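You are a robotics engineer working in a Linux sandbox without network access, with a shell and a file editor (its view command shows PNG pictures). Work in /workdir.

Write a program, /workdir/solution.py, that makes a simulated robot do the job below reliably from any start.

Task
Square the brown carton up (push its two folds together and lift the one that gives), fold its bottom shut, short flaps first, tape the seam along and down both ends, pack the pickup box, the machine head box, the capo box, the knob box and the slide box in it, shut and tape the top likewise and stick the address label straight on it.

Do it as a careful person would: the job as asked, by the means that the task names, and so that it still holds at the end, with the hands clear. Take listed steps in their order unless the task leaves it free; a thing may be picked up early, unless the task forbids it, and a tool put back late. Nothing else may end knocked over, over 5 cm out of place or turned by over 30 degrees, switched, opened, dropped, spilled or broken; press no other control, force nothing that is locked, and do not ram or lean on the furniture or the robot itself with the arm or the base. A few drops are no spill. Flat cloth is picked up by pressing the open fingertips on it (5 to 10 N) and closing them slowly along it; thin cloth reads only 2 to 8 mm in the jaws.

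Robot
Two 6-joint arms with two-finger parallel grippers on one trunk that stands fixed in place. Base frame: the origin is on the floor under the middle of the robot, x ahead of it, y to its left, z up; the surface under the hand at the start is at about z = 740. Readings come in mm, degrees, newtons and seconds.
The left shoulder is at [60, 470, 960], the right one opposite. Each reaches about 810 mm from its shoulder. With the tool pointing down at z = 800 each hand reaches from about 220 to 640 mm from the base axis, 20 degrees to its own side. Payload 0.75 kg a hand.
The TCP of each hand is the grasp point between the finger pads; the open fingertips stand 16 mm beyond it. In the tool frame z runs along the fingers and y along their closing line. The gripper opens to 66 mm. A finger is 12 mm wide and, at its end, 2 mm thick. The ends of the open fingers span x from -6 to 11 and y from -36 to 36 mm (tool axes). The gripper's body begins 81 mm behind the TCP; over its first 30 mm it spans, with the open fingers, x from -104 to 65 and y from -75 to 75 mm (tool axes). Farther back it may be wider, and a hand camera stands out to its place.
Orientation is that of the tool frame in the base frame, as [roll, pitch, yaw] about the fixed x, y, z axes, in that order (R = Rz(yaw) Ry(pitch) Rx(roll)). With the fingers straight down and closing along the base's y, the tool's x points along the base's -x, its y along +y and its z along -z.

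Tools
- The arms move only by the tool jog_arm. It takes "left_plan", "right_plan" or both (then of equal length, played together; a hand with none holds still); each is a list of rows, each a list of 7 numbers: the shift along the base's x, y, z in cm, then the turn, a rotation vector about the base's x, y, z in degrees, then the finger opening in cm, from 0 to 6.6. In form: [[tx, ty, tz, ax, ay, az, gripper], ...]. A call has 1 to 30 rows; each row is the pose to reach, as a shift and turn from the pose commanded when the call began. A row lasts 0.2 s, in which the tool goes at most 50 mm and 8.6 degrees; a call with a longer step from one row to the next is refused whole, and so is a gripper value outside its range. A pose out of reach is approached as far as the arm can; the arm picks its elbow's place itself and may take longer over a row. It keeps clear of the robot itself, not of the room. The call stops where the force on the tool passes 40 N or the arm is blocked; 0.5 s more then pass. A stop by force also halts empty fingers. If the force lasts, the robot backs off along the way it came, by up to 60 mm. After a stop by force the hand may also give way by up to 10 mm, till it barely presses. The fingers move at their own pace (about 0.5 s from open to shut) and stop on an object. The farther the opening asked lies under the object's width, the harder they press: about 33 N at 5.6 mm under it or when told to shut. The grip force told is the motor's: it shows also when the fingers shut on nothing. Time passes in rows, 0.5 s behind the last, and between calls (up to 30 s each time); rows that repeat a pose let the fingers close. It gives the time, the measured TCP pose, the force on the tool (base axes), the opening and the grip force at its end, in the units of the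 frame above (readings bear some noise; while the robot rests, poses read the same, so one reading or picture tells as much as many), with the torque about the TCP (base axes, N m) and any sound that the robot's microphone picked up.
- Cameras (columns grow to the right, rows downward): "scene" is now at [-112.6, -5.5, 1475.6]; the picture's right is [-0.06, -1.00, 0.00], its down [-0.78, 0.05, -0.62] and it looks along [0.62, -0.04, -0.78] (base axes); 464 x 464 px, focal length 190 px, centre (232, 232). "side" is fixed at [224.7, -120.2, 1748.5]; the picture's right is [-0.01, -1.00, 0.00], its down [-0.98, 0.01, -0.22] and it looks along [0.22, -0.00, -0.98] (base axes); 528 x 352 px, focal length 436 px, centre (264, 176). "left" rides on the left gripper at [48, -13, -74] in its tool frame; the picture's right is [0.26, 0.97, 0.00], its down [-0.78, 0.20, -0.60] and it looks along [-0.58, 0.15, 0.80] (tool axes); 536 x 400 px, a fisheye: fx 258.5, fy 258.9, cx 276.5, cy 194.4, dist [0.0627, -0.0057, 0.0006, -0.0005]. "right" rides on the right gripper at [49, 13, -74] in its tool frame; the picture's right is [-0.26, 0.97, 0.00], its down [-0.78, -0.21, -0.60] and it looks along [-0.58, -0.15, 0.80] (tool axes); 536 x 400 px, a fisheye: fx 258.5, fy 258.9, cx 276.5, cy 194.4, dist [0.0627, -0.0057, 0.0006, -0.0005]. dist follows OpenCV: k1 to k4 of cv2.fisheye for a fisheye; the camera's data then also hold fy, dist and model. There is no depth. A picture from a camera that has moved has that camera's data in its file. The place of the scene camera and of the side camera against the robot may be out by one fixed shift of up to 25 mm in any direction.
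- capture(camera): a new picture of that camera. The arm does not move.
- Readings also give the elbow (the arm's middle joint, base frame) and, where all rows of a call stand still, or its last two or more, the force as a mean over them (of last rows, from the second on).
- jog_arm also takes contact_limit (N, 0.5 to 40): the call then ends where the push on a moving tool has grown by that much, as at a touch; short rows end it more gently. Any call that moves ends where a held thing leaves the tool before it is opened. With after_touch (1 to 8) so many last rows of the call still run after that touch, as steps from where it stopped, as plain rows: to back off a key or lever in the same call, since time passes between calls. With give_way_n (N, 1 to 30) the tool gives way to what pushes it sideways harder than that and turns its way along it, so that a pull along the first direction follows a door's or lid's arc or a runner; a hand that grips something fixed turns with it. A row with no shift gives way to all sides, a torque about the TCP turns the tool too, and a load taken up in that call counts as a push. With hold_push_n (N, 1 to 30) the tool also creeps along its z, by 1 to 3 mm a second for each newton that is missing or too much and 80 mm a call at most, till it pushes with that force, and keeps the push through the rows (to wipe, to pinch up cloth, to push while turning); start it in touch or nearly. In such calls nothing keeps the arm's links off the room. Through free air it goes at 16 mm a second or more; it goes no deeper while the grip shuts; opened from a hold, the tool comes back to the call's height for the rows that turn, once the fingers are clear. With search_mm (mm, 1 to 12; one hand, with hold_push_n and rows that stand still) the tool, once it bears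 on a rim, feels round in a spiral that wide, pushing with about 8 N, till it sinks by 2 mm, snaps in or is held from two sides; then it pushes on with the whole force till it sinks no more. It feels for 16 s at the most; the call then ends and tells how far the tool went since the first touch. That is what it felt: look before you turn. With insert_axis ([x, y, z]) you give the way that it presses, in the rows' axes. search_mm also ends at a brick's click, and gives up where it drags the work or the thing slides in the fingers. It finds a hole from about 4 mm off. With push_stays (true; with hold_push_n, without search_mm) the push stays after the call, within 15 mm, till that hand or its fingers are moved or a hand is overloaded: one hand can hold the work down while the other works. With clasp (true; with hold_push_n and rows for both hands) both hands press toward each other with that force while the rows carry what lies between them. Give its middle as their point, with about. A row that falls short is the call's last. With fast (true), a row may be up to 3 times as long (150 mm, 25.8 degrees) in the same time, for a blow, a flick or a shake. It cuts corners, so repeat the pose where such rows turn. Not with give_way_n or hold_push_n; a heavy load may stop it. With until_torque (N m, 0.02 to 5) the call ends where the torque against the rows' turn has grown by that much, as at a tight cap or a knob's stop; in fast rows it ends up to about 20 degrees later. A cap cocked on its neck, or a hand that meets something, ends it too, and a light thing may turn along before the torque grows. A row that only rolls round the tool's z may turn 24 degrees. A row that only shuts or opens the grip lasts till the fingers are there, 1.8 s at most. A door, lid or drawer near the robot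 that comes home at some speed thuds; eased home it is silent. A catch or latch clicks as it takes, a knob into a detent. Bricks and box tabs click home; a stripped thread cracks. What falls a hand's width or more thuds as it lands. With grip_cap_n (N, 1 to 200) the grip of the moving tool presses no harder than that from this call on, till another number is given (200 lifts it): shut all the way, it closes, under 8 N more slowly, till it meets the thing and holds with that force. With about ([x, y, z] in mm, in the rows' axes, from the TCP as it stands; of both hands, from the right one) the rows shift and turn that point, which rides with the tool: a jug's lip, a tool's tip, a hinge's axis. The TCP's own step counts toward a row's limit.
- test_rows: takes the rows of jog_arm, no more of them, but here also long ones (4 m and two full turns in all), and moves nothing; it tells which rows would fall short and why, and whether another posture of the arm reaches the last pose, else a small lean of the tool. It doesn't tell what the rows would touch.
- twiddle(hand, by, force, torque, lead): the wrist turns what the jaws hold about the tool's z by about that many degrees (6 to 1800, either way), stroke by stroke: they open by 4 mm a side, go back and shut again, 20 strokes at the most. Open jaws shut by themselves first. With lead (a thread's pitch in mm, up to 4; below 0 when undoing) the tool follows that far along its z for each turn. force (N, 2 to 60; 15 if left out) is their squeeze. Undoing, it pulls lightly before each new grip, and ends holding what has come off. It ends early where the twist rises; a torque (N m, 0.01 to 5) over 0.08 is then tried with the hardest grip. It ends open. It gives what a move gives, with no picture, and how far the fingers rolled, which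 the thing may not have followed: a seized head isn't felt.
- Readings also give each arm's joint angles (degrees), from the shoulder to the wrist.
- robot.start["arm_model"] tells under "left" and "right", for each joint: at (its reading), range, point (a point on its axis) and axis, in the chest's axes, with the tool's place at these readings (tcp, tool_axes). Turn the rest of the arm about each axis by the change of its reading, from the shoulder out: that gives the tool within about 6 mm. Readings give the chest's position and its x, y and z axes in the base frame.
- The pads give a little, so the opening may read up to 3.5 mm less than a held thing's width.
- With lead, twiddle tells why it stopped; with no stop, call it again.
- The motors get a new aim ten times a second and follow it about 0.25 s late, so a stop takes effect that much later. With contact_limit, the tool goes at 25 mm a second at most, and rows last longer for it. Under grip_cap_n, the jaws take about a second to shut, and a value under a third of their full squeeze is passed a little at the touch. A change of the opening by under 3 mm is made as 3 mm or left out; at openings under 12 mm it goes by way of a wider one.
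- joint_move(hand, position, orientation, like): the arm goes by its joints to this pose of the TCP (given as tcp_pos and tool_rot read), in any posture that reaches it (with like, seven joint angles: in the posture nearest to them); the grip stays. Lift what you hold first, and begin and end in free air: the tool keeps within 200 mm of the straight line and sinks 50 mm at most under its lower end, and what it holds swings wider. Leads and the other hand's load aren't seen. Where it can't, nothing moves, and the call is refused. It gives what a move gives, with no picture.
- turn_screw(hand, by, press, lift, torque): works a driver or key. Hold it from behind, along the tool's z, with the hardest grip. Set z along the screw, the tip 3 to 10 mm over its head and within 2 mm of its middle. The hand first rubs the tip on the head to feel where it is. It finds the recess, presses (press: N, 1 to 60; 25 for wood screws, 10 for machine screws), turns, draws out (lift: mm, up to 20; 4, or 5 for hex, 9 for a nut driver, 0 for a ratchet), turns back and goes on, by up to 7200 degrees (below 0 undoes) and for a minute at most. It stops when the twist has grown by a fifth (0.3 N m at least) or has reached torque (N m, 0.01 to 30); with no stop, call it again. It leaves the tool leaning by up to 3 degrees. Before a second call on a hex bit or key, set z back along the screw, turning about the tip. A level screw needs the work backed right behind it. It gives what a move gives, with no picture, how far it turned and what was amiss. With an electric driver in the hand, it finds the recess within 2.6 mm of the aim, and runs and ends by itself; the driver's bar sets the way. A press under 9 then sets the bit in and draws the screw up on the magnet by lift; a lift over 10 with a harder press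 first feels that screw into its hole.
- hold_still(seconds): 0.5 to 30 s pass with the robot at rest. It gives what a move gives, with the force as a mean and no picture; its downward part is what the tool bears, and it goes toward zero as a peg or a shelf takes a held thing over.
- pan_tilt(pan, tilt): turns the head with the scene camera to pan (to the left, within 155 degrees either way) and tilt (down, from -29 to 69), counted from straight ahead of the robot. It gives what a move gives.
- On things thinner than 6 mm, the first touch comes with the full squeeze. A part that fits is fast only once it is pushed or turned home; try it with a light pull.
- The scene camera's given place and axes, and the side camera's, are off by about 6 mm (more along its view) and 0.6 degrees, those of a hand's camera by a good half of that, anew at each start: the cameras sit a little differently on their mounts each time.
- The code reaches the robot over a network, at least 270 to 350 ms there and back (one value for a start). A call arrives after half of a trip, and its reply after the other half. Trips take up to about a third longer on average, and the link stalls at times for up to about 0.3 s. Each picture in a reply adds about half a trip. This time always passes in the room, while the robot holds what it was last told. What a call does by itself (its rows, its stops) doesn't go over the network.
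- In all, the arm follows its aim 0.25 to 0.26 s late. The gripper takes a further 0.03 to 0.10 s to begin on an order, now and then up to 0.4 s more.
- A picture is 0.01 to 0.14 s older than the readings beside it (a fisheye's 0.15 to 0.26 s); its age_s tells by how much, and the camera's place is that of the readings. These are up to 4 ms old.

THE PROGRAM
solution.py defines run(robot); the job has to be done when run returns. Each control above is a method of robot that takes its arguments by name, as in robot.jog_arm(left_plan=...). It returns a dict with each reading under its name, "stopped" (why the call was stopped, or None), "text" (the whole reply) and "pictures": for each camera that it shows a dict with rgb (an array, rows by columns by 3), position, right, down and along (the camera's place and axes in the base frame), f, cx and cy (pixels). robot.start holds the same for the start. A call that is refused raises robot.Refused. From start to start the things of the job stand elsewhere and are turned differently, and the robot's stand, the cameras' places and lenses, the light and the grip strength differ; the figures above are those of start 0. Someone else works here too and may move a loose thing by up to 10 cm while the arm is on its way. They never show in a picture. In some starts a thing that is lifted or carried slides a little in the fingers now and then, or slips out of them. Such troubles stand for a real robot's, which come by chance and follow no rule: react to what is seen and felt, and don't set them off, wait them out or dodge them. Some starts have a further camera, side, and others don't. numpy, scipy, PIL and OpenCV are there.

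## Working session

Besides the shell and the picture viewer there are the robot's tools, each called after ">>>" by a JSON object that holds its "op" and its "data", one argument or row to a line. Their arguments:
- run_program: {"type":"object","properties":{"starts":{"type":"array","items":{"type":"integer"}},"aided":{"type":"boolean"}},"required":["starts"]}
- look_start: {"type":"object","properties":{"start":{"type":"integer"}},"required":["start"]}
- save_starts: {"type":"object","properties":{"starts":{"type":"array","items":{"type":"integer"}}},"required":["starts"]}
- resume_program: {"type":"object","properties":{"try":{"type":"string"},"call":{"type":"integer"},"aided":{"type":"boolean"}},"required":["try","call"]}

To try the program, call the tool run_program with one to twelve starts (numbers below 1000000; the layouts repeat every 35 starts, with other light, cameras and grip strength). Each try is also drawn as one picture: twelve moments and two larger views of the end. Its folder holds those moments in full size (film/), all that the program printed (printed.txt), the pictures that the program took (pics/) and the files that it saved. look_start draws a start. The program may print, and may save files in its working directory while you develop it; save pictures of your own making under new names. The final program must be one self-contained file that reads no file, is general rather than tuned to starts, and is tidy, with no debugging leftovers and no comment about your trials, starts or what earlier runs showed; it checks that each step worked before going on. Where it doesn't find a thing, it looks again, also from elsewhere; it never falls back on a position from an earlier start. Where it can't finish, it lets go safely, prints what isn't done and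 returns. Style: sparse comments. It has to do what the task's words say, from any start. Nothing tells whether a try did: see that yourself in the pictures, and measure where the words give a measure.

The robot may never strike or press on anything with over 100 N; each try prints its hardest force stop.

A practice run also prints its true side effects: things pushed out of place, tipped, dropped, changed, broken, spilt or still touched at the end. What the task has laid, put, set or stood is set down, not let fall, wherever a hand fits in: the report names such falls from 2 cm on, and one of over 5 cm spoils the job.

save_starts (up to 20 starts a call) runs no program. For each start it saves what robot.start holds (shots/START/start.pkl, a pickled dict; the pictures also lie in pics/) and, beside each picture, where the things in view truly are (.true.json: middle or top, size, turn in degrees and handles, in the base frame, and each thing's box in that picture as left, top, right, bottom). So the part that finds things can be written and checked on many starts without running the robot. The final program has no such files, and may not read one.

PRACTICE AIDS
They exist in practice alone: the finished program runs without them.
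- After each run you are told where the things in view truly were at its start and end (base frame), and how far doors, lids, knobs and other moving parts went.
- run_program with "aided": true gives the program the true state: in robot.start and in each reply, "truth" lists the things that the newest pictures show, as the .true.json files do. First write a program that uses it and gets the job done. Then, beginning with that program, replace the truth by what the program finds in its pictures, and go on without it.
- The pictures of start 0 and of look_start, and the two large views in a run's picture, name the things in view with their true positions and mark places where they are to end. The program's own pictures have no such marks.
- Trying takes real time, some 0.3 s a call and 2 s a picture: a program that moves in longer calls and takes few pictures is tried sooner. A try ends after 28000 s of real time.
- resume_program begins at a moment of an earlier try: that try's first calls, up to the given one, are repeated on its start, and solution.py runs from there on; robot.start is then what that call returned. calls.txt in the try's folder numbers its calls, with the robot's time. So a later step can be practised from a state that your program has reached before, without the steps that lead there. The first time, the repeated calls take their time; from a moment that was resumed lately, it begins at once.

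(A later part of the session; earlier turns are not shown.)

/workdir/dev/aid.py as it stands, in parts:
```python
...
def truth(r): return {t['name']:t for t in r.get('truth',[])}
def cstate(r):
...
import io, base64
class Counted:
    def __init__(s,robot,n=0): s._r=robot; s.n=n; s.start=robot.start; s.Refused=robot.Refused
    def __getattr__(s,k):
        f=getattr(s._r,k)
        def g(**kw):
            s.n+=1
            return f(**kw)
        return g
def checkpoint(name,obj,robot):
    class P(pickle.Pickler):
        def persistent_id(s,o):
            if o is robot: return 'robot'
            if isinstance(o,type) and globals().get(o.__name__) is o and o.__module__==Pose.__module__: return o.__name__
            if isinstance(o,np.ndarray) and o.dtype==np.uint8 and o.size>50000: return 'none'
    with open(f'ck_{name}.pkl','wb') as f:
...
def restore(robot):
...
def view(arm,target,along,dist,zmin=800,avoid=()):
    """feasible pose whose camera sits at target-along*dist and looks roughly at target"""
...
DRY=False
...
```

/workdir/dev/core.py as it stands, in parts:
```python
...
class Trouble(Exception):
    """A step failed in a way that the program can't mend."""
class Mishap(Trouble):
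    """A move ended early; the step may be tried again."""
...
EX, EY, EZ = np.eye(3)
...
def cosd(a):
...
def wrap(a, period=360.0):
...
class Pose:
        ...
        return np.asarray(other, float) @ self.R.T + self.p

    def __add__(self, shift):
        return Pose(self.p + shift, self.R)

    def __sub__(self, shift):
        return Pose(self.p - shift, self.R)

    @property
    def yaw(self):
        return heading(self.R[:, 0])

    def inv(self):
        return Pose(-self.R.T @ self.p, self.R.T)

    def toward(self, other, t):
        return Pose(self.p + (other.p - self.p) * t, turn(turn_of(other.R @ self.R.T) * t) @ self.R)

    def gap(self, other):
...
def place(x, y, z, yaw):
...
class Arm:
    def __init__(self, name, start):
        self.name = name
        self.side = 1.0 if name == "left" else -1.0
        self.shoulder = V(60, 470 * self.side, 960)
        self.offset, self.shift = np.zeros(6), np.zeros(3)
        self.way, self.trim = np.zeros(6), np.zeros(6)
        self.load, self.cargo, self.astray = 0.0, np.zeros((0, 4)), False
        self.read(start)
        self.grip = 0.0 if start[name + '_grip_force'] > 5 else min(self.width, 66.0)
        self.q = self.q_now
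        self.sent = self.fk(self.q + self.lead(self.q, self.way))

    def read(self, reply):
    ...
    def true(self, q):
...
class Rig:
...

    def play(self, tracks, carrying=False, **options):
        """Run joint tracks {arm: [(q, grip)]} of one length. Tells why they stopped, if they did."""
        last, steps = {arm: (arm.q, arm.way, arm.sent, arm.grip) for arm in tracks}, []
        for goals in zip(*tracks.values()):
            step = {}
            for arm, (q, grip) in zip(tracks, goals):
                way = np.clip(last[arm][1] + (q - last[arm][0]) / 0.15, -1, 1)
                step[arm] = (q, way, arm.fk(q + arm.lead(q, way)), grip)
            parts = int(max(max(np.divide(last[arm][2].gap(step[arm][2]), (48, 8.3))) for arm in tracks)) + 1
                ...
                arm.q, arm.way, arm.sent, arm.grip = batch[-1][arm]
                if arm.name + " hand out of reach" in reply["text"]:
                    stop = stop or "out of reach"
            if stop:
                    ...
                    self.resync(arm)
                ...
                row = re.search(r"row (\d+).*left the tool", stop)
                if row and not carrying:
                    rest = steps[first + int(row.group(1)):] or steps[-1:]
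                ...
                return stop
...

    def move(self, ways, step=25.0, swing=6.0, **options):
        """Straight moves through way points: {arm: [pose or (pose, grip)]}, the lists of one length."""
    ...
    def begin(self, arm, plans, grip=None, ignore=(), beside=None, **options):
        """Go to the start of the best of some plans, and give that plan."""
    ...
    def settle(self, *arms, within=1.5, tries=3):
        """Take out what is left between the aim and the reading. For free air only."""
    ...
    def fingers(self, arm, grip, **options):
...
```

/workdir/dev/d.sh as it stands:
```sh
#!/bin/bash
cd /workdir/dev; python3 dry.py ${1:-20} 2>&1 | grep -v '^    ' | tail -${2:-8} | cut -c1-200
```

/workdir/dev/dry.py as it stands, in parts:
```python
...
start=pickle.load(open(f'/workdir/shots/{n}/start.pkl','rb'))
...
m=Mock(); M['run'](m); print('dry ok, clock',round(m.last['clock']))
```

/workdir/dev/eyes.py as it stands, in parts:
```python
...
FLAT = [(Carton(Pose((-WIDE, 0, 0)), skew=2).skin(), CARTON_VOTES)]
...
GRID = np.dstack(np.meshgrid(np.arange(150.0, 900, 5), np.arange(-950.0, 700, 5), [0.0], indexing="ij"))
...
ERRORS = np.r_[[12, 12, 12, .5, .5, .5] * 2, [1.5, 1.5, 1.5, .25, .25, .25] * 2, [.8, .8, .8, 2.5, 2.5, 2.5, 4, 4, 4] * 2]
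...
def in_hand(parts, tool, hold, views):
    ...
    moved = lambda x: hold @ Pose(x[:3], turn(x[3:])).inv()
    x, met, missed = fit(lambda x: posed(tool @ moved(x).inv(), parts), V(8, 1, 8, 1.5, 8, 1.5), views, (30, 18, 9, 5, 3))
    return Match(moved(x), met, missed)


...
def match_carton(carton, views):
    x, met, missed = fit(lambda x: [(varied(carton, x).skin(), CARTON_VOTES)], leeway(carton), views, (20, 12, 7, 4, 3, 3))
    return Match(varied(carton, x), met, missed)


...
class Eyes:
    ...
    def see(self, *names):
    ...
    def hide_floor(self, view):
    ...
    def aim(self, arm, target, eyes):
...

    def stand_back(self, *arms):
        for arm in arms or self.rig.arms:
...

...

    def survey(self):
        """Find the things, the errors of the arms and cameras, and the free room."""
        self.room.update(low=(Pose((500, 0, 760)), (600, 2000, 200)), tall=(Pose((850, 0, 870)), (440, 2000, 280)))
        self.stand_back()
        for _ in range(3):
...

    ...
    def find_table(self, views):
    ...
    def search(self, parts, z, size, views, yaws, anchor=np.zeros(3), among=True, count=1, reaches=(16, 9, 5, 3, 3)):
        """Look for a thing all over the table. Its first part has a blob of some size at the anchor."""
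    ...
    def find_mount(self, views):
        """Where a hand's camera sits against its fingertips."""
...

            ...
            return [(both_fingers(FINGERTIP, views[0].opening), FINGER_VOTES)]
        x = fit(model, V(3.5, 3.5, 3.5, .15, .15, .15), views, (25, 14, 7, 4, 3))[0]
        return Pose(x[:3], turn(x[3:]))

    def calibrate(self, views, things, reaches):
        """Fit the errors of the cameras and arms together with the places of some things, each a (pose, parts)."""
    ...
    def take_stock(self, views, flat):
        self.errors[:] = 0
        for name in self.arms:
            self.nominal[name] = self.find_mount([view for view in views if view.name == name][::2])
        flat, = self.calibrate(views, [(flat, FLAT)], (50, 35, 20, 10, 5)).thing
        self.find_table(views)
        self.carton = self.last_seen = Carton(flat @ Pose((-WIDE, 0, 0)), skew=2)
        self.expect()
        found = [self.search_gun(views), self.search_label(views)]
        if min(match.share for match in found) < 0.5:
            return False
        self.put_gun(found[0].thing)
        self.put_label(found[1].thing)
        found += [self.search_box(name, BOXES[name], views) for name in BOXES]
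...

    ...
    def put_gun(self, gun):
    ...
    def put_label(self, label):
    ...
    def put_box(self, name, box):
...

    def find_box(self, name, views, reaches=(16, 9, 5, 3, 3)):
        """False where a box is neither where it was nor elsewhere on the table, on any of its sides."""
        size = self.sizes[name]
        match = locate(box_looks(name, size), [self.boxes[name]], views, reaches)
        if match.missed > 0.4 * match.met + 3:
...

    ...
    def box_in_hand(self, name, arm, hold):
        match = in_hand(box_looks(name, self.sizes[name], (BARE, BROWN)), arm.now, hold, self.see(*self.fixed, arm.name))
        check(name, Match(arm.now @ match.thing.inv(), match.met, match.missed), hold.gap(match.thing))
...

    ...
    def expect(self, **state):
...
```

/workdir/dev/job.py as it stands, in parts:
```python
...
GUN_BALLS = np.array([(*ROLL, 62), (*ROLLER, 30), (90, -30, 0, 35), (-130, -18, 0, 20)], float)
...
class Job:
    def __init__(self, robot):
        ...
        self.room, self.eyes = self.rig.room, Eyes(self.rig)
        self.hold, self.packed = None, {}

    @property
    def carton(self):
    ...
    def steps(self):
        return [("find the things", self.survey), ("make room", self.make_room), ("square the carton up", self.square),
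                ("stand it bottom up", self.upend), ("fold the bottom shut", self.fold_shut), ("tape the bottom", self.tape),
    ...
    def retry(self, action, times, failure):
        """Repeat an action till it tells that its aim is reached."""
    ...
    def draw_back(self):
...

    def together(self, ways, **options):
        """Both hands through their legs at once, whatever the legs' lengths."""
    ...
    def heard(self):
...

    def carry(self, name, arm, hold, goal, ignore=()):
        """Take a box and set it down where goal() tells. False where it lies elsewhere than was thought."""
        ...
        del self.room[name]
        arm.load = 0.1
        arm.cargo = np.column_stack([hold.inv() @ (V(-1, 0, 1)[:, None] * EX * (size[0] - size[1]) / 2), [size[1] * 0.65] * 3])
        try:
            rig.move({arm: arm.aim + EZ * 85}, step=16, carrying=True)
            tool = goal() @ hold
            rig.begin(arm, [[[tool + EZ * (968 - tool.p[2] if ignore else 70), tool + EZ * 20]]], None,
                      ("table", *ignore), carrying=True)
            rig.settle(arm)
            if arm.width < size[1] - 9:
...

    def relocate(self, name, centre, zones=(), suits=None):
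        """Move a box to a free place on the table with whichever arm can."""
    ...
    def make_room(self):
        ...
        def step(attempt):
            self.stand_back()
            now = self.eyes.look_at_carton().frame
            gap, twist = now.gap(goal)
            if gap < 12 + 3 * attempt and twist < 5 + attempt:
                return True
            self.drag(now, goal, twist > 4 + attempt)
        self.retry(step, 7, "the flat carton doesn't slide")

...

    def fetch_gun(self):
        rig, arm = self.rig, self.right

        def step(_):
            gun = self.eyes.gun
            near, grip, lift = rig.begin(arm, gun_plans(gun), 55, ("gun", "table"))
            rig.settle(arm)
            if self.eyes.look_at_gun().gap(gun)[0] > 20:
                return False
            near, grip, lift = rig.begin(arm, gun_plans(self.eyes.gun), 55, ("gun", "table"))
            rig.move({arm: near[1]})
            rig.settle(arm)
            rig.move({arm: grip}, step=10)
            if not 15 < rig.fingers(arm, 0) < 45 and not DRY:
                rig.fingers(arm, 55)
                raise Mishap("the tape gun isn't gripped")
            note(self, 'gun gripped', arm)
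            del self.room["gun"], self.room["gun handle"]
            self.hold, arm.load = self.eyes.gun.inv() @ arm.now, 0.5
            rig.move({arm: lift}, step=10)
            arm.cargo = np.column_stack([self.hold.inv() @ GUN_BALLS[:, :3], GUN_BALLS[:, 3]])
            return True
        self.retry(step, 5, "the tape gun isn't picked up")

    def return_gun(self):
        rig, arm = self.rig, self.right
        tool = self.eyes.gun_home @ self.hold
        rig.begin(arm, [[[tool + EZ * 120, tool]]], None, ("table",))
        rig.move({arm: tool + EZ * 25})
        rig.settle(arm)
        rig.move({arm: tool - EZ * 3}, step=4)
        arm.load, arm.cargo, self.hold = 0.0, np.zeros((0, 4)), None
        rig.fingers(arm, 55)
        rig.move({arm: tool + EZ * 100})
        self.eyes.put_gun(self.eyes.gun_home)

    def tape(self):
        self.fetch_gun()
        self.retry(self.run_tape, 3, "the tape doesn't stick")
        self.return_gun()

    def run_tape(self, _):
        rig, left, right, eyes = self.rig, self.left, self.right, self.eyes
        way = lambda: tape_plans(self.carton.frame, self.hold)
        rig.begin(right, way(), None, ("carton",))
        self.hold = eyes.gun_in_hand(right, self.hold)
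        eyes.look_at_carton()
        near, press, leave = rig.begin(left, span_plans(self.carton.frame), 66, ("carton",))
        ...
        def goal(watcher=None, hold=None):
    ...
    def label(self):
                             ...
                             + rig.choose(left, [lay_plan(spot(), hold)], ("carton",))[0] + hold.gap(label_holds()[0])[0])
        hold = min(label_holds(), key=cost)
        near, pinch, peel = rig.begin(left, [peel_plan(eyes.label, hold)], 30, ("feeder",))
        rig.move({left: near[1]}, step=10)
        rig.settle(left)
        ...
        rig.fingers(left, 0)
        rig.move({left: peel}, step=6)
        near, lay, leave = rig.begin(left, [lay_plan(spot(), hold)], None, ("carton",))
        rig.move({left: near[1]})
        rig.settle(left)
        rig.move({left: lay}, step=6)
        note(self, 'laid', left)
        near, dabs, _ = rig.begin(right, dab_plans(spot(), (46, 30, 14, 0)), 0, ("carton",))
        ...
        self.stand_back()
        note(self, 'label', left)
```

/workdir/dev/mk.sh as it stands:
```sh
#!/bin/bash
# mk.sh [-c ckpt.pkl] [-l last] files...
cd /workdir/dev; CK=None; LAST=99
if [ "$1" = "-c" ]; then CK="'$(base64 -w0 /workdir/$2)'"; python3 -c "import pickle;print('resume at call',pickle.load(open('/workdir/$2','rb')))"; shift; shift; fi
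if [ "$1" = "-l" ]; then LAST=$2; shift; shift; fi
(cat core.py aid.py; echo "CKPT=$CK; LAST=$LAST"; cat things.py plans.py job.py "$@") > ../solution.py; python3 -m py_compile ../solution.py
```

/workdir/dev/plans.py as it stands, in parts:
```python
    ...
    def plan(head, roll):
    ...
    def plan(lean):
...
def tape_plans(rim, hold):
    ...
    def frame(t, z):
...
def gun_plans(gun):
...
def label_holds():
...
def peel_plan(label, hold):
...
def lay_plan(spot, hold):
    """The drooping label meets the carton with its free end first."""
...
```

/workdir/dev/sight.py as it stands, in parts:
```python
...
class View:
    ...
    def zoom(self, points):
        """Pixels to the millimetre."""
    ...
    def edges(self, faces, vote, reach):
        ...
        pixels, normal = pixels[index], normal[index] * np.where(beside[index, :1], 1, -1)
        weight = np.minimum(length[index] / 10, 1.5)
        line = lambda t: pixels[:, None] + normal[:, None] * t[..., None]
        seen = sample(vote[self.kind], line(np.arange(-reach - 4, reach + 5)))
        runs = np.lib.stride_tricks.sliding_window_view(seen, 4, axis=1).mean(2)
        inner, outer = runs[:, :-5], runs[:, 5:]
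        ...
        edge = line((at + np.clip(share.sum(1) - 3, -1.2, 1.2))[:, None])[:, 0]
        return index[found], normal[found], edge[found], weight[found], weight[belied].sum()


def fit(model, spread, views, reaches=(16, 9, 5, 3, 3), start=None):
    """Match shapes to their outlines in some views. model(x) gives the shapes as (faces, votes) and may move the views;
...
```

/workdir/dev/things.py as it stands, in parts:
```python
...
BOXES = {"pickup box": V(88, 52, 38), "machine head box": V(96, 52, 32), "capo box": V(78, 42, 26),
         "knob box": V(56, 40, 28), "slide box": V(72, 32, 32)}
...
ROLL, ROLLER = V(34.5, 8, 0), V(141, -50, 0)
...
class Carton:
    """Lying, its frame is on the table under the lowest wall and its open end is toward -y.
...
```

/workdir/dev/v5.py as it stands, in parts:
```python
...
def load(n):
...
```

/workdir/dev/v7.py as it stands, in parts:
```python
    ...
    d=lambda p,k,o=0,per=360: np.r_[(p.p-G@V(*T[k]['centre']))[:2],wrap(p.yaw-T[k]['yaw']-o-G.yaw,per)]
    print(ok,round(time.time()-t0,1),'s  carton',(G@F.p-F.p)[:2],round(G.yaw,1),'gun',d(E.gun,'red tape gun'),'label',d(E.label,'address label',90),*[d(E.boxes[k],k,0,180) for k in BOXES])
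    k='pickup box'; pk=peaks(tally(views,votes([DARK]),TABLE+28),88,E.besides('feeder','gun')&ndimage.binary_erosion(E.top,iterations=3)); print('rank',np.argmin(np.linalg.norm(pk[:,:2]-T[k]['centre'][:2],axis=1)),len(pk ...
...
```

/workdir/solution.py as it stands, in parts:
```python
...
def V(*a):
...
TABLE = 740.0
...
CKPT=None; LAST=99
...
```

View /workdir/v/a.png

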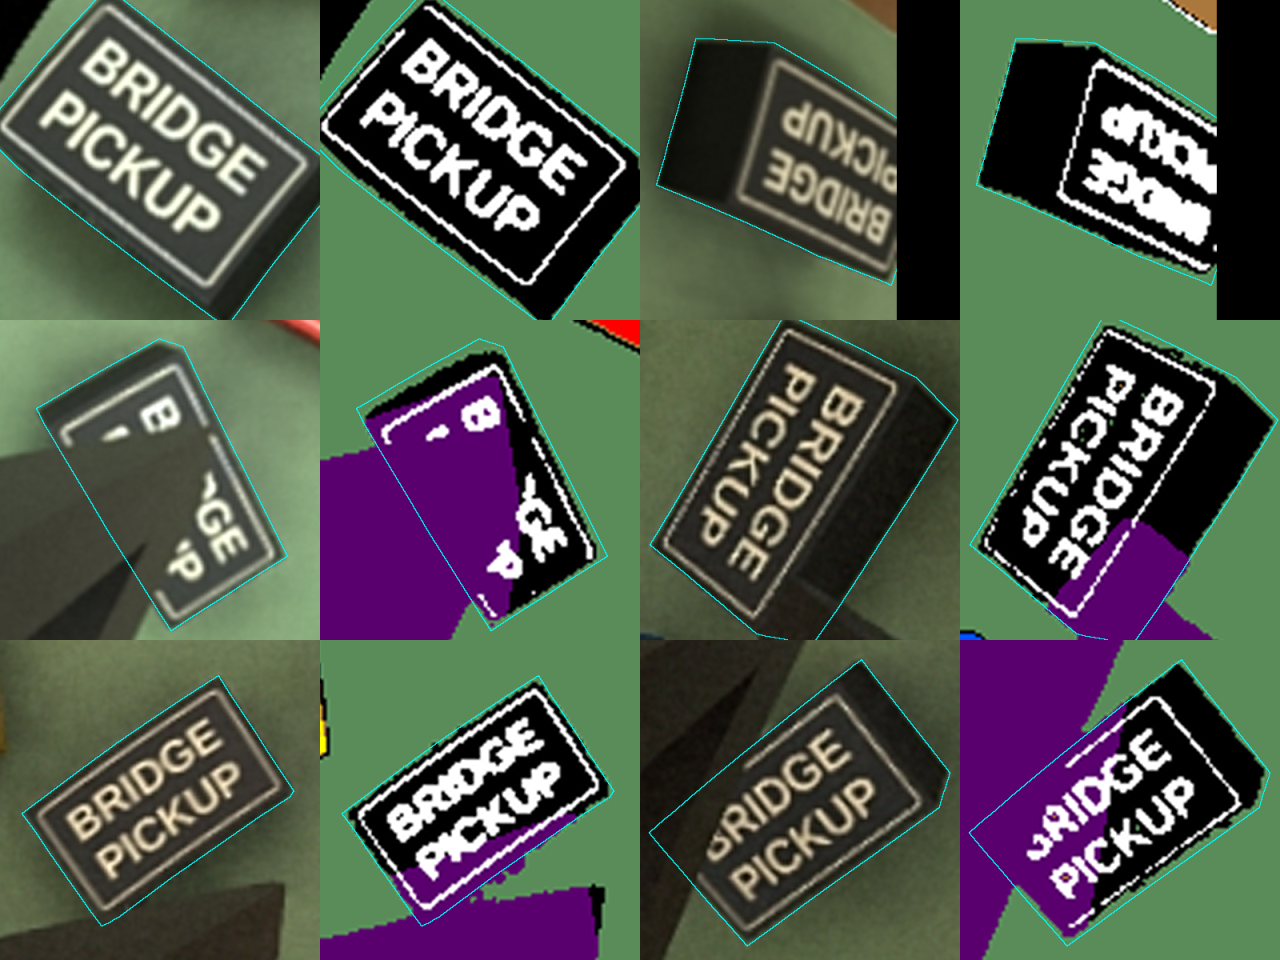

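```bash
cd /workdir/dev; python3 - <<'EOF'
s=open('sight.py').read()
s=s.replace('''        weight = np.minimum(length[index] / 10, 1.5)
''','''        weight = np.minimum(length[index] / 10, 1.5)
        scale = np.clip(1.7 * self.zoom(points[index]), 1, 3)[:, None]
        reach = int(round(reach * np.median(scale)))
''').replace("return index[found], normal[found], edge[found]","return index[found], (normal / scale)[found], edge[found]")
open('sight.py','w').write(s)
e=open('eyes.py').read()
e=e.replace("views, (25, 14, 7, 4, 3))[0]","views, (9, 5, 3, 2, 1))[0]").replace("V(3.5, 3.5, 3.5, .15, .15, .15)","V(5, 5, 5, .15, .15, .15)").replace("(30, 18, 9, 5, 3)","(16, 9, 5, 3, 3)").replace("views, (25, 14, 7, 4, 3))","views)").replace("(50, 35, 20, 10, 5)","(36, 26, 15, 8, 4)")
e=e.replace("    def find_box(self, name, views, reaches=(16, 9, 5, 3, 3)):","    def find_box(self, name, views):").replace("[self.boxes[name]], views, reaches)","[self.boxes[name]], views)").replace("self.see(*self.fixed, arm.name), (16, 9, 5, 3, 3))","self.see(*self.fixed, arm.name))").replace("views, (20, 12, 7, 4, 3, 3))","views, (16, 10, 6, 4, 3, 3))")
open('eyes.py','w').write(e)
EOF
sed -i "s/for k in BOXES\])$/for k in BOXES], *[E.mounts[h].p for h in E.arms])/" v7.py; python3 v7.py 2>&1 | cut -c1-250 | grep -v "rough\|rank"
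```

```text
stock 0.97 [(552, 19), (160, 17), (216, 46), (294, 10), (413, 2), (383, 4), (326, 19)]
True 13.7 s  carton [ 2.4 -0.7] 0.4 gun [-0.7  0.1 -0. ] label [ 3.  -1.2 -0.4] [ 2.4  1.  -0.8] [2.6 0.2 0.1] [ 1.   1.  -0.5] [ 1.3 -0.3 -0.7] [ 0.  -0.1  0.1] [1.6 0.5 0.9] [ 4.  -0.2  0.1]
stock 0.96 [(403, 52), (253, 25), (228, 49), (471, 0), (433, 2), (291, 0), (381, 9)]
True 12.7 s  carton [4.6 2.4] -0.1 gun [0.7 1.4 0.1] label [-3.1 -0.7  0.2] [-2.3 -1.4  0.1] [-2.3 -1.2  0.3] [-1.8 -1.   0.2] [-1.9 -0.1  0.3] [-2.3 -0.9  0.2] [ 1.3  0.9 -6.2] [-2.6 -1.9 -6.5]
stock 0.97 [(469, 39), (210, 26), (484, 59), (394, 1), (414, 3), (245, 0), (346, 30)]
True 12.2 s  carton [-5.7 -0.2] -0.3 gun [0.3 0.7 0.4] label [ 0.6 -1.6  0.1] [ 0.2 -0.4 -0.3] [ 0.3 -1.3  0.2] [ 0.2 -1.3  0.3] [ 0.4 -0.5  0.1] [-0.7 -1.2 -0.3] [-5.8 -2.2  4. ] [-0.5 -3.9 -1.6]
Traceback (most recent call last):
  File "/workdir/dev/v7.py", line 12, in <module>
    print(ok,round(time.time()-t0,1),'s  carton',(G@F.p-F.p)[:2],round(G.yaw,1),'gun',d(E.gun,'red tape gun'),'label',d(E.label,'address label',90),*[d(E.boxes[k],k,0,180) for k in BOXES], *[E.mounts[h].p for h in E.arms])
                                                                                      ~^^^^^^^^^^^^^^^^^^^^^^
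  File "/workdir/dev/v7.py", line 11, in <lambda>
    d=lambda p,k,o=0,per=360: np.r_[(p.p-G@V(*T[k]['centre']))[:2],wrap(p.yaw-T[k]['yaw']-o-G.yaw,per)]
                                     ^^^
AttributeError: 'NoneType' object has no attribute 'p'
```

```bash
cd /workdir/dev; sed -i 's/(36, 26, 15, 8, 4)/(50, 35, 20, 10, 5)/' eyes.py; cat > v9.py <<'EOF'
exec(open('/workdir/dev/v5.py').read())
log=print; check=lambda *a:0
for n in (24,8,17,29,1,13,26):
    E,views,T=load(n)
    E.find_table(views[:2]); m=E.search(FLAT,TABLE,260,views[:2],range(-120,60,30),reaches=(12,8,5,3))
    for v in views: E.hide_floor(v)
    out=[]
    for reaches in ((36,26,15,8,4),(50,35,20,10,5),(50,40,30,20,12,8,4),(70,50,35,20,12,8,4),(25,25,25,15,8,4)):
        E.errors[:]=0; out.append(round(E.calibrate(views,[(m.thing,FLAT)],reaches).share,2))
    print(n,out,E.errors[24:30],E.errors[33:39])
EOF
python3 v9.py
```

```text
24 [np.float64(0.79), np.float64(0.96), np.float64(0.96), np.float64(0.95), np.float64(0.57)] [ 5.5  0.8 -0.4 -5.4 -0.1 -2.4] [-2.3 -0.4  0.1 -1.3  2.9  2.5]
8 [np.float64(0.99), np.float64(0.99), np.float64(0.99), np.float64(0.99), np.float64(0.99)] [-0.6  0.5 -0.   2.  -1.6 -1.7] [ 0.1  0.3  0.3 -0.8 -0.9 -0.9]
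17 [np.float64(0.99), np.float64(0.99), np.float64(0.99), np.float64(0.99), np.float64(0.99)] [-0.   0.4 -0.8 -0.3 -0.4 -0.7] [-0.8 -0.1 -0.5  2.5 -0.8  2.4]
29 [np.float64(0.99), np.float64(0.99), np.float64(0.99), np.float64(0.99), np.float64(0.99)] [ 0.8  0.3 -0.8 -1.2 -0.2  2.5] [-0.9  0.5  0.4  1.1  2.7  3.2]
1 [np.float64(0.97), np.float64(0.97), np.float64(0.97), np.float64(0.97), np.float64(0.97)] [ 1.5  0.4  0.7 -4.2 -2.   0.8] [-0.5  0.2 -0.3  0.7  1.6  2.4]
13 [np.float64(0.96), np.float64(0.96), np.float64(0.96), np.float64(0.96), np.float64(0.96)] [-0.6  0.6 -0.8  2.7  2.6  3.1] [ 1.5  0.2  0.3 -4.   0.4 -0.5]
26 [np.float64(1.0), np.float64(0.99), np.float64(0.99), np.float64(0.99), np.float64(0.99)] [-0.4  0.1  0.1  2.1  0.2 -2.9] [-1.4 -0.2  0.8  3.5  0.9  1.3]
```

```bash
cd /workdir/dev; cp stub.py old/stub_v1.py; cp job.py old/job_v1.py; python3 - <<'EOF'
e=open('eyes.py').read()
e=e.replace('''        self.errors[:] = 0
        for name in self.arms:
            self.nominal[name] = self.find_mount([view for view in views if view.name == name][::2])
        flat, = self.calibrate(views, [(flat, FLAT)], (50, 35, 20, 10, 5)).thing
''','''        for name in self.arms:
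            self.nominal[name] = self.find_mount([view for view in views if view.name == name][::2])
        for attempt in range(6):
            self.errors = ERRORS * self.rig.dice.normal(size=len(ERRORS)) * min(attempt, 0.8)
            match = self.calibrate(views, [(flat, FLAT)], (70, 50, 35, 20, 12, 8, 4))
            if match.share > 0.87:
                break
        else:
            return False
        flat, = match.thing
''')
open('eyes.py','w').write(e)

j=open('job.py').read()
a=j.index('    def stand_back(self'); b=j.index('    def together(')
j=j[:a]+j[b:]
j=j.replace('self.stand_back(','self.eyes.stand_back(')
j=j.replace('''    def survey(self):
        self.eyes.survey()

''','').replace('("find the things", self.survey)','("find the things", self.eyes.survey)')
j=j.replace("        self.hold, self.packed = None, {}\n","        self.hold, self.gun_home, self.packed = None, None, {}\n")
a=j.index('    def carry(self'); b=j.index('    def relocate(')
j=j[:a]+'''    def pick(self, name, arm, hold):
        """Grip a box. False where it lies otherwise than was thought."""
        size, box, rig = self.eyes.sizes[name], self.eyes.boxes[name], self.rig
        rig.begin(arm, [[[box @ hold + EZ * 85, box @ hold]]], min(66, size[1] + 24), ("table", name))
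        for height, slack in ((32, 25), (0, 7)):
            rig.settle(arm)
            seen = self.eyes.look_at_box(name, arm)
            if seen is None or max(seen.gap(box)) > slack or np.any(self.eyes.sizes[name] != size):
                self.draw_back()
                return False
            box = seen
            rig.move({arm: box @ hold + EZ * height}, step=16 if height else 8)
        if DRY: globals()["HELD"] = size[1]
        if not size[1] - 7 < rig.fingers(arm, 0) < size[1] + 6:
            rig.fingers(arm, 66)
            raise Mishap(f"the {name} isn't gripped")
        note(self, 'gripped ' + name, arm)
        del self.room[name]
        middle = hold.inv() @ (V(-1, 0, 1)[:, None] * EX * (size[0] - size[1]) / 2)
        arm.bear(0.1, np.column_stack([middle, [size[1] * 0.65] * 3]))
        return True

    def set_down(self, name, arm, hold, goal, ignore=()):
        rig, tool = self.rig, goal() @ hold
        above = 968 - tool.p[2] if ignore else 70
        rig.begin(arm, [[[tool + EZ * above, tool + EZ * 20]]], None, ("table", *ignore))
        rig.settle(arm)
        hold = self.eyes.box_in_hand(name, arm, hold)
        tool = goal(arm) @ hold
        rig.move({arm: [tool + EZ * above, tool + EZ * 22]}, step=12)
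        rig.settle(arm)
        note(self, 'over', arm)
        rig.move({arm: tool - EZ * 2}, step=5)
        note(self, 'down', arm)
        if arm.now.p[2] > tool.p[2] + 14:
            raise Mishap(f"the {name} doesn't go down")
        self.eyes.put_box(name, arm.now @ hold.inv())
        arm.bear()
        rig.fingers(arm, min(66, self.eyes.sizes[name][1] + 16))
        with suppress(Mishap):
            rig.move({arm: tool + EZ * above}, step=15)

    def carry(self, name, arm, hold, goal, ignore=()):
        """Take a box and set it down where goal() tells, or else back where it was. Tells whether it got there."""
        if not self.pick(name, arm, hold):
            return False
        size, origin = self.eyes.sizes[name], self.eyes.boxes[name]
        for attempt in range(5):
            try:
                self.rig.move({arm: arm.aim + EZ * max(0, (845 if attempt == 0 else 968) - arm.aim.p[2])}, step=16)
                self.set_down(name, arm, hold, *((goal, ignore) if attempt < 3 else (lambda *_: origin,)))
                return attempt < 3
            except Mishap as mishap:
                log('CARRY', mishap, arm.width)
                if self.rig.fingers(arm, 0) < size[1] - 9:
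                    arm.bear()
                    self.eyes.put_box(name, arm.now @ hold.inv())
                    raise Mishap(f"the {name} has slipped out") from None
        raise Trouble(f"the {name} can't be set down")

'''+j[b:]
j=j.replace("            arm.load = 0.1\n            rig.move({arm: carry}, step=10, swing=4)\n            note(self, 'upended', arm)\n            rig.move({arm: down - EZ * 2}, step=4)\n            arm.load = 0.0\n            rig.fingers(arm, 34)\n            self.eyes.expect(frame=goal, standing=True)\n",
"""            arm.bear(0.1)
            try:
                rig.move({arm: carry}, step=10, swing=4)
                note(self, 'upended', arm)
                rig.move({arm: down - EZ * 2}, step=4)
            finally:
                arm.bear()
                rig.fingers(arm, 34)
                self.eyes.expect(frame=goal, standing=True)
""")
a=j.index('    def fetch_gun('); b=j.index('    def run_tape(')
j=j[:a]+'''    def fetch_gun(self):
        rig, arm, gun = self.rig, self.right, self.eyes.look_at_gun()
        rig.begin(arm, gun_plans(gun), 55, ("gun", "table"))
        for slack in (25, 7):
            rig.settle(arm)
            if max(self.eyes.look_at_gun().gap(gun)) > slack:
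                raise Mishap("the tape gun has moved")
            gun = self.eyes.gun
            near, grip, lift = min(gun_plans(gun), key=lambda plan: plan[0][1].gap(arm.aim)[1])
            rig.move({arm: near[1] if slack > 10 else grip}, step=10)
        if not 15 < rig.fingers(arm, 0) < 45 and not DRY:
            rig.fingers(arm, 55)
            raise Mishap("the tape gun isn't gripped")
        note(self, 'gun gripped', arm)
        del self.room["gun"], self.room["gun handle"]
        self.hold, self.gun_home = gun.inv() @ arm.now, self.gun_home or gun
        arm.bear(0.5, np.column_stack([self.hold.inv() @ GUN_BALLS[:, :3], GUN_BALLS[:, 3]]))
        rig.move({arm: lift}, step=10)

    def has_gun(self):
        if self.hold and self.right.width < 10 and not DRY:
            self.eyes.put_gun(place(*(self.right.now @ self.hold.inv()).p[:2], self.gun_home.p[2], self.gun_home.yaw))
            self.right.bear()
            self.hold = None
            self.eyes.stand_back()
        return self.hold is not None

    def return_gun(self, _=0):
        rig, arm = self.rig, self.right
        if not self.has_gun():
            self.fetch_gun()
        tool = self.gun_home @ self.hold
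        rig.begin(arm, [[[tool + EZ * 120, tool]]], None, ("table",))
        tool = self.gun_home @ self.eyes.gun_in_hand(arm, self.hold)
        rig.move({arm: tool + EZ * 25})
        rig.settle(arm)
        rig.move({arm: tool - EZ * 3}, step=4)
        arm.bear()
        self.eyes.put_gun(self.gun_home)
        self.hold = self.gun_home = None
        rig.fingers(arm, 55)
        with suppress(Mishap):
            rig.move({arm: tool + EZ * 100})
        return True

    def tape(self):
        self.retry(self.run_tape, 6, "the tape doesn't stick")
        self.retry(self.return_gun, 4, "the tape gun isn't put back")

'''+j[b:]
j=j.replace('''        way = lambda: tape_plans(self.carton.frame, self.hold)
''','''        way = lambda: tape_plans(self.carton.frame, self.hold)
        if not self.has_gun():
            self.fetch_gun()
''')
j=j.replace('''        hold = min(label_holds(), key=cost)
        near, pinch, peel = rig.begin(left, [peel_plan(eyes.label, hold)], 30, ("feeder",))
''','''        eyes.look_at_label()
        hold = min(label_holds(), key=cost)
        rig.begin(left, [peel_plan(eyes.label, hold)], 30, ("feeder",))
        rig.settle(left)
        near, pinch, peel = rig.begin(left, [peel_plan(eyes.look_at_label(), hold)], 30, ("feeder",))
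''').replace('''        rig.move({left: peel}, step=6)
''','''        rig.move({left: peel}, step=6)
        eyes.see()
''').replace('''        rig.move({left: near[1]})
        rig.settle(left)
        rig.move({left: lay}, step=6)
''','''        eyes.look_at_carton()
        near, lay, leave = lay_plan(spot(), hold)
        rig.move({left: near[1]})
        rig.settle(left)
        rig.move({left: lay}, step=6)
''').replace("        note(self, 'label', left)\n","        eyes.look_at_carton()\n")
open('job.py','w').write(j)

c=open('core.py').read()
c=c.replace('''    @property
    def now(self):''','''    def bear(self, load=0.0, cargo=np.zeros((0, 4))):
        """What the hand carries: its mass in kg, and its shape as balls in the tool's frame."""
        self.load, self.cargo = load, cargo

    @property
    def now(self):''').replace("        self.load, self.cargo, self.astray = 0.0, np.zeros((0, 4)), False\n","        self.astray = False\n        self.bear()\n")
c=c.replace("    def play(self, tracks, carrying=False, **options):","    def play(self, tracks, **options):").replace("if row and not carrying:","if row and not any(arm.load for arm in tracks):")
open('core.py','w').write(c)
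EOF
cat > stub.py <<'EOF'
def note(job,tag,*arms,roller=False):
    rig=job.rig; F=job.carton.frame; x=''
    if roller: x=f"roller{F.inv()@(job.right.now@job.hold.inv()@ROLLER)} {job.heard().count('rip')}rip {'snap'*job.heard().count('snap')}"
    log(f"{tag} #{rig.robot.n}",*[f"{a.name[0]} e{F.R.T@(a.now.p-a.aim.p)} F{F.R.T@a.force} w{a.width:.0f}" for a in arms],x,'|',re.sub(r' (bw|rw)=[-0-9.]*','',cstate(rig.reply)))
def check(name,m,*more):
    T=Counted.T; s=f"  see {name} #{Counted.last} {m.met:.0f}/{m.missed:.0f}"; p=m.thing
    if name=='carton':
        g=lambda n: T.get('brown carton '+n,{}).get('now'); fl=('left','right','back','front') if p.floored and p.standing else ('left','right','front','back'); t=T.get('brown carton inside')
        s+=f" {p.frame.p} {p.frame.yaw:.0f} {'S' if p.standing else 'L'} skew {p.skew:.0f}({g('left wall')}) flaps {np.round(p.flaps)}({[g(n+(' top flap' if p.floored else ' bottom flap')) for n in fl]})"
        if t:
            G=place(*t['top'][:2],TABLE,t['yaw']); fr=G@Pose((82*cosd(p.skew),0,0)) if p.standing else G@Pose((0,-44 if p.floored else 44,0))
            s+=f" err{(p.frame.p-fr.p)[:2]} {wrap(p.frame.yaw-fr.yaw):.1f}"
    elif p is not None:
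        k,o,per={'gun':('red tape gun',0,360),'label':('address label',90,360)}.get(name,(name,0,180)); t=T.get(k)
        s+=f" {p.p} {p.yaw:.0f}"+(f" err{p.p-t['centre']} {wrap(p.yaw-t['yaw']-o,per):.1f}" if t else '')+' '+' '.join(str(np.round(a,1)) for a in more)
    log(s)
class Blind(Eyes):
    def see(s,*n): return []
    def survey(s):
        T=truth(s.rig.robot.start); s.free=(GRID[...,0]>262)&(GRID[...,0]<680)&(GRID[...,1]<560); pts=[]
        for n,t in T.items():
            if n in BOXES: s.put_box(n,place(*t['centre'],t['yaw']))
        t=T['address label']; s.put_label(place(*t['centre'],t['yaw']+90)); t=T['red tape gun']; s.put_gun(place(*t['centre'],t['yaw']))
        t=T['brown carton inside']; s.carton=Carton(place(*t['top'][:2],TABLE,t['yaw'])@Pose((0,44,0)),skew=2); s.expect()
        P=s.rig.robot.start.get('clutter')
        if P is not None: s.room.clutter=cKDTree(P[0]); s.free=P[1]
    def look_at_gun(s): return s.gun
    def look_at_label(s): return s.label
    def gun_in_hand(s,arm,hold): return hold
    def look_at_boxes(s): pass
    def look_at_box(s,n,arm): return s.boxes[n]
    def box_in_hand(s,n,arm,hold): return hold
    def look_at_carton(s): s.expect(); return s.carton
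FIRST=0
def run(robot):
    global Eyes
    if DRY: Eyes=Blind
    robot=Counted(robot)
    job=restore(robot) if CKPT else Job(robot)
    steps=job.steps()
    for k in range(FIRST if FIRST else getattr(job,'next',0),min(len(steps),LAST+1)):
        log('=====',k,steps[k][0],'t',job.rig.reply['clock'],'call',robot.n); steps[k][1]()
        job.next=k+1; checkpoint(str(k+1),job,robot)
EOF
python3 - <<'EOF'
a=open('/workdir/dev/aid.py').read()
a=a.replace('''            s.n+=1
            return f(**kw)''','''            s.n+=1; Counted.last=s.n; r=f(**kw)
            if k!='capture': Counted.T={}
            else: Counted.T.update(truth(r))
            return r''').replace("class Counted:\n","class Counted:\n    T={}; last=0\n").replace("o.dtype==np.uint8 and o.size>50000","o.dtype==np.uint8 and o.size>200000")
open('/workdir/dev/aid.py','w').write(a)
EOF
sed -i 's/cat things.py plans.py job.py/cat things.py sight.py eyes.py plans.py job.py/' mk.sh; python3 - <<'EOF'
import json
for c in ('scene','side'):
    for t in json.load(open(f'/workdir/shots/24/pics/000_{c}.true.json'))['things']:
        if c=='scene': print(t['name'],t.get('centre'),t.get('size'),t.get('yaw'))
EOF
./mk.sh stub.py && time ./d.sh 20
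```

```text
brown carton [324.0, -131.0, 742.0] [240.0, 101.0, 4.0] -1.0
pickup box [342.0, 125.0, 759.0] [88.0, 52.0, 38.0] -4.0
brown carton inside None [228.0, 148.0] -1.0
machine head box [321.0, 325.0, 756.0] [96.0, 52.0, 32.0] 15.0
capo box [459.0, 111.0, 753.0] [78.0, 42.0, 26.0] 52.0
knob box [298.0, 219.0, 754.0] [56.0, 40.0, 28.0] 63.0
slide box [550.0, 118.0, 756.0] [72.0, 32.0, 32.0] 58.0
address label [506.0, 249.0, 815.0] [76.0, 114.0, 0.0] -96.0
label feeder [532.0, 246.0, 777.0] [120.0, 118.0, 75.0] -96.0
brown carton left top flap [284.0, -43.0, 748.0] None None
brown carton left wall [283.0, -130.0, 748.0] None None
brown carton front top flap [324.0, -40.0, 742.0] None None
brown carton left bottom flap [283.0, -218.0, 748.0] None None
brown carton front bottom flap [323.0, -222.0, 742.0] None None
brown carton back top flap [484.0, -41.0, 751.0] None None
brown carton back wall [483.0, -132.0, 751.0] None None
Traceback (most recent call last):
  File "/workdir/dev/dry.py", line 48, in <module>
  File "/workdir/solution.py", line 2170, in run
  File "/workdir/solution.py", line 2151, in survey
KeyError: 'red tape gun'
real	0m0.357s
user	0m0.514s
sys	0m0.034s
```

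```bash
cd /workdir/dev; python3 - <<'EOF'
s=open('stub.py').read()
s=s.replace("    steps=job.steps()\n","    if DRY: job.eyes.__class__=Blind\n    steps=job.steps()\n")
open('stub.py','w').write(s)
EOF
./mk.sh stub.py && time ./d.sh 8
```

```text
Traceback (most recent call last):
  File "/workdir/dev/dry.py", line 48, in <module>
  File "/workdir/solution.py", line 2171, in run
  File "/workdir/solution.py", line 2151, in survey
KeyError: 'red tape gun'
real	0m0.299s
user	0m0.484s
sys	0m0.018s
```

```bash
cd /workdir/dev; sed -i "s/t=T\['red tape gun'\]; s.put_gun/t=T.get('red tape gun',dict(centre=(540,-560,769),yaw=5)); s.put_gun/" stub.py; ./mk.sh stub.py && time ./d.sh 8; grep -c . /tmp/dry/log.txt; grep "=====\|MISHAP" /tmp/dry/log.txt | tail -3
```

```text
Traceback (most recent call last):
  File "/workdir/dev/dry.py", line 48, in <module>
  File "/workdir/solution.py", line 2171, in run
  File "/workdir/solution.py", line 2059, in pack
  File "/workdir/solution.py", line 1559, in retry
  File "/workdir/solution.py", line 2059, in <lambda>
  File "/workdir/solution.py", line 2089, in pack_box
<run_path>.Trouble: the slide box is out of reach
174
===== 7 stand it upright t 497.69999999999857 call 149
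===== 8 spread the flaps t 524.7999999999984 call 158
===== 9 pack the boxes t 553.099999999998 call 165
real	0m32.698s
user	0m32.853s
sys	0m0.036s
```

>>> {"op": "run_program", "data": {
  "starts": [20],
  "aided": true
}}

```text
start 20: the program crashed; ended at 1748 s after 977 calls; force stops 0; side effects: none; picture: runs/072_start20/film.png
truly, at the start (base frame, mm): brown carton middle [449.0, -114.0, 742.0], turned -72.0 degrees; pickup box middle [465.0, 287.0, 759.0], turned 102.0 degrees; brown carton inside top [407.0, -128.0, 823.0], turned -72.0 degrees; machine head box middle [428.0, 164.0, 756.0], turned 68.0 degrees; capo box middle [327.0, 122.0, 753.0], turned 124.0 degrees; knob box middle [588.0, 58.0, 754.0], turned -26.0 degrees; slide box middle [621.0, -58.0, 756.0], turned -55.0 degrees; address label middle [580.0, 274.0, 815.0], turned -99.0 degrees; brown carton left bottom flap middle [353.0, -104.0, 748.0], turned to 0.0 degrees (shut 90.0, open 0.0); brown carton front bottom flap middle [362.0, -143.0, 742.0], turned to 0.0 degrees (shut 90.0, open 0.0); brown carton left wall middle [436.0, -76.0, 748.0], turned to 2.0 degrees (shut 90.0, open 0.0); brown carton back bottom flap middle [413.0, -295.0, 751.0], turned to 0.0 degrees (shut 90.0, open 0.0); brown carton back wall middle [499.0, -266.0, 751.0], turned to 178.0 degrees (shut 90.0, open 0.0); brown carton left top flap middle [519.0, -49.0, 748.0], turned to 0.0 degrees (shut 90.0, open 0.0); brown carton front top flap middle [536.0, -86.0, 742.0], turned to 0.0 degrees (shut 90.0, open 0.0); brown carton back top flap middle [586.0, -237.0, 751.0], turned to 0.0 degrees (shut 90.0, open 0.0)
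truly, at the end (base frame, mm): brown carton middle [442.0, -125.0, 792.0], turned -52.0 degrees; pickup box middle [414.0, -219.0, 766.0], turned -52.0 degrees; brown carton inside top [378.0, -175.0, 748.0], turned -52.0 degrees; machine head box middle [341.0, -130.0, 763.0], turned -50.0 degrees; capo box middle [345.0, -129.0, 792.0], turned -52.0 degrees; knob box middle [346.0, -134.0, 819.0], turned 128.0 degrees; slide box middle [411.0, -218.0, 801.0], turned -50.0 degrees; address label middle [580.0, 274.0, 815.0], turned -99.0 degrees; brown carton front top flap middle [419.0, -143.0, 872.0], turned to 45.5 degrees (shut 90.0, open 0.0); brown carton back top flap middle [343.0, -211.0, 868.0], turned to 53.0 degrees (shut 90.0, open 0.0); brown carton left top flap middle [331.0, -113.0, 840.0], turned to 88.7 degrees (shut 90.0, open 0.0); brown carton left wall middle [305.0, -81.0, 792.0], turned to 87.6 degrees (shut 90.0, open 0.0); brown carton right top flap middle [428.0, -243.0, 840.0], turned to 88.8 degrees (shut 90.0, open 0.0); brown carton back wall middle [317.0, -230.0, 792.0], turned to 92.4 degrees (shut 90.0, open 0.0); brown carton left bottom flap middle [331.0, -113.0, 745.0], turned to 89.7 degrees (shut 90.0, open 0.0); brown carton back bottom flap middle [349.0, -206.0, 742.0], turned to 90.0 degrees (shut 90.0, open 0.0)
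truly, parts that move: brown carton left bottom flap turns from 90 (shut) to 0 (open) degrees: 0 at the start, 0 to 90.4 on the way, 89.7 at the end; brown carton front bottom flap turns from 90 (shut) to 0 (open) degrees: 0 at the start, -5.9 to 90.3 on the way, 90 at the end; brown carton left wall turns from 90 (shut) to 0 (open) degrees: 2 at the start, 2 to 91.4 on the way, 87.6 at the end; brown carton back bottom flap turns from 90 (shut) to 0 (open) degrees: 0 at the start, -5.1 to 90.3 on the way, 90 at the end; brown carton back wall turns from 90 (shut) to 0 (open) degrees: 178 at the start, 88.6 to 178 on the way, 92.4 at the end; brown carton left top flap turns from 90 (shut) to 0 (open) degrees: 0 at the start, 0 to 93.4 on the way, 88.7 at the end; brown carton front top flap turns from 90 (shut) to 0 (open) degrees: 0 at the start, -40 to 90.3 on the way, 45.5 at the end; brown carton back top flap turns from 90 (shut) to 0 (open) degrees: 0 at the start, -36.5 to 90.4 on the way, 53 at the end
trying again: a short flap has sprung up
trying again: a short flap has sprung up
trying again: a short flap has sprung up
Traceback (most recent call last):
  File "solution.py", line 2171, in run
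    log('=====',k,steps[k][0],'t',job.rig.reply['clock'],'call',robot.n); steps[k][1]()
                                                                          ~~~~~~~~~~~^^
  File "solution.py", line 1928, in fold_shut
    self.retry(step, 4, "the flaps don't stay folded")
    ~~~~~~~~~~^^^^^^^^^^^^^^^^^^^^^^^^^^^^^^^^^^^^^^^^
  File "solution.py", line 1565, in retry
    raise Trouble(failure)
<run_path>.Trouble: the flaps don't stay folded
```

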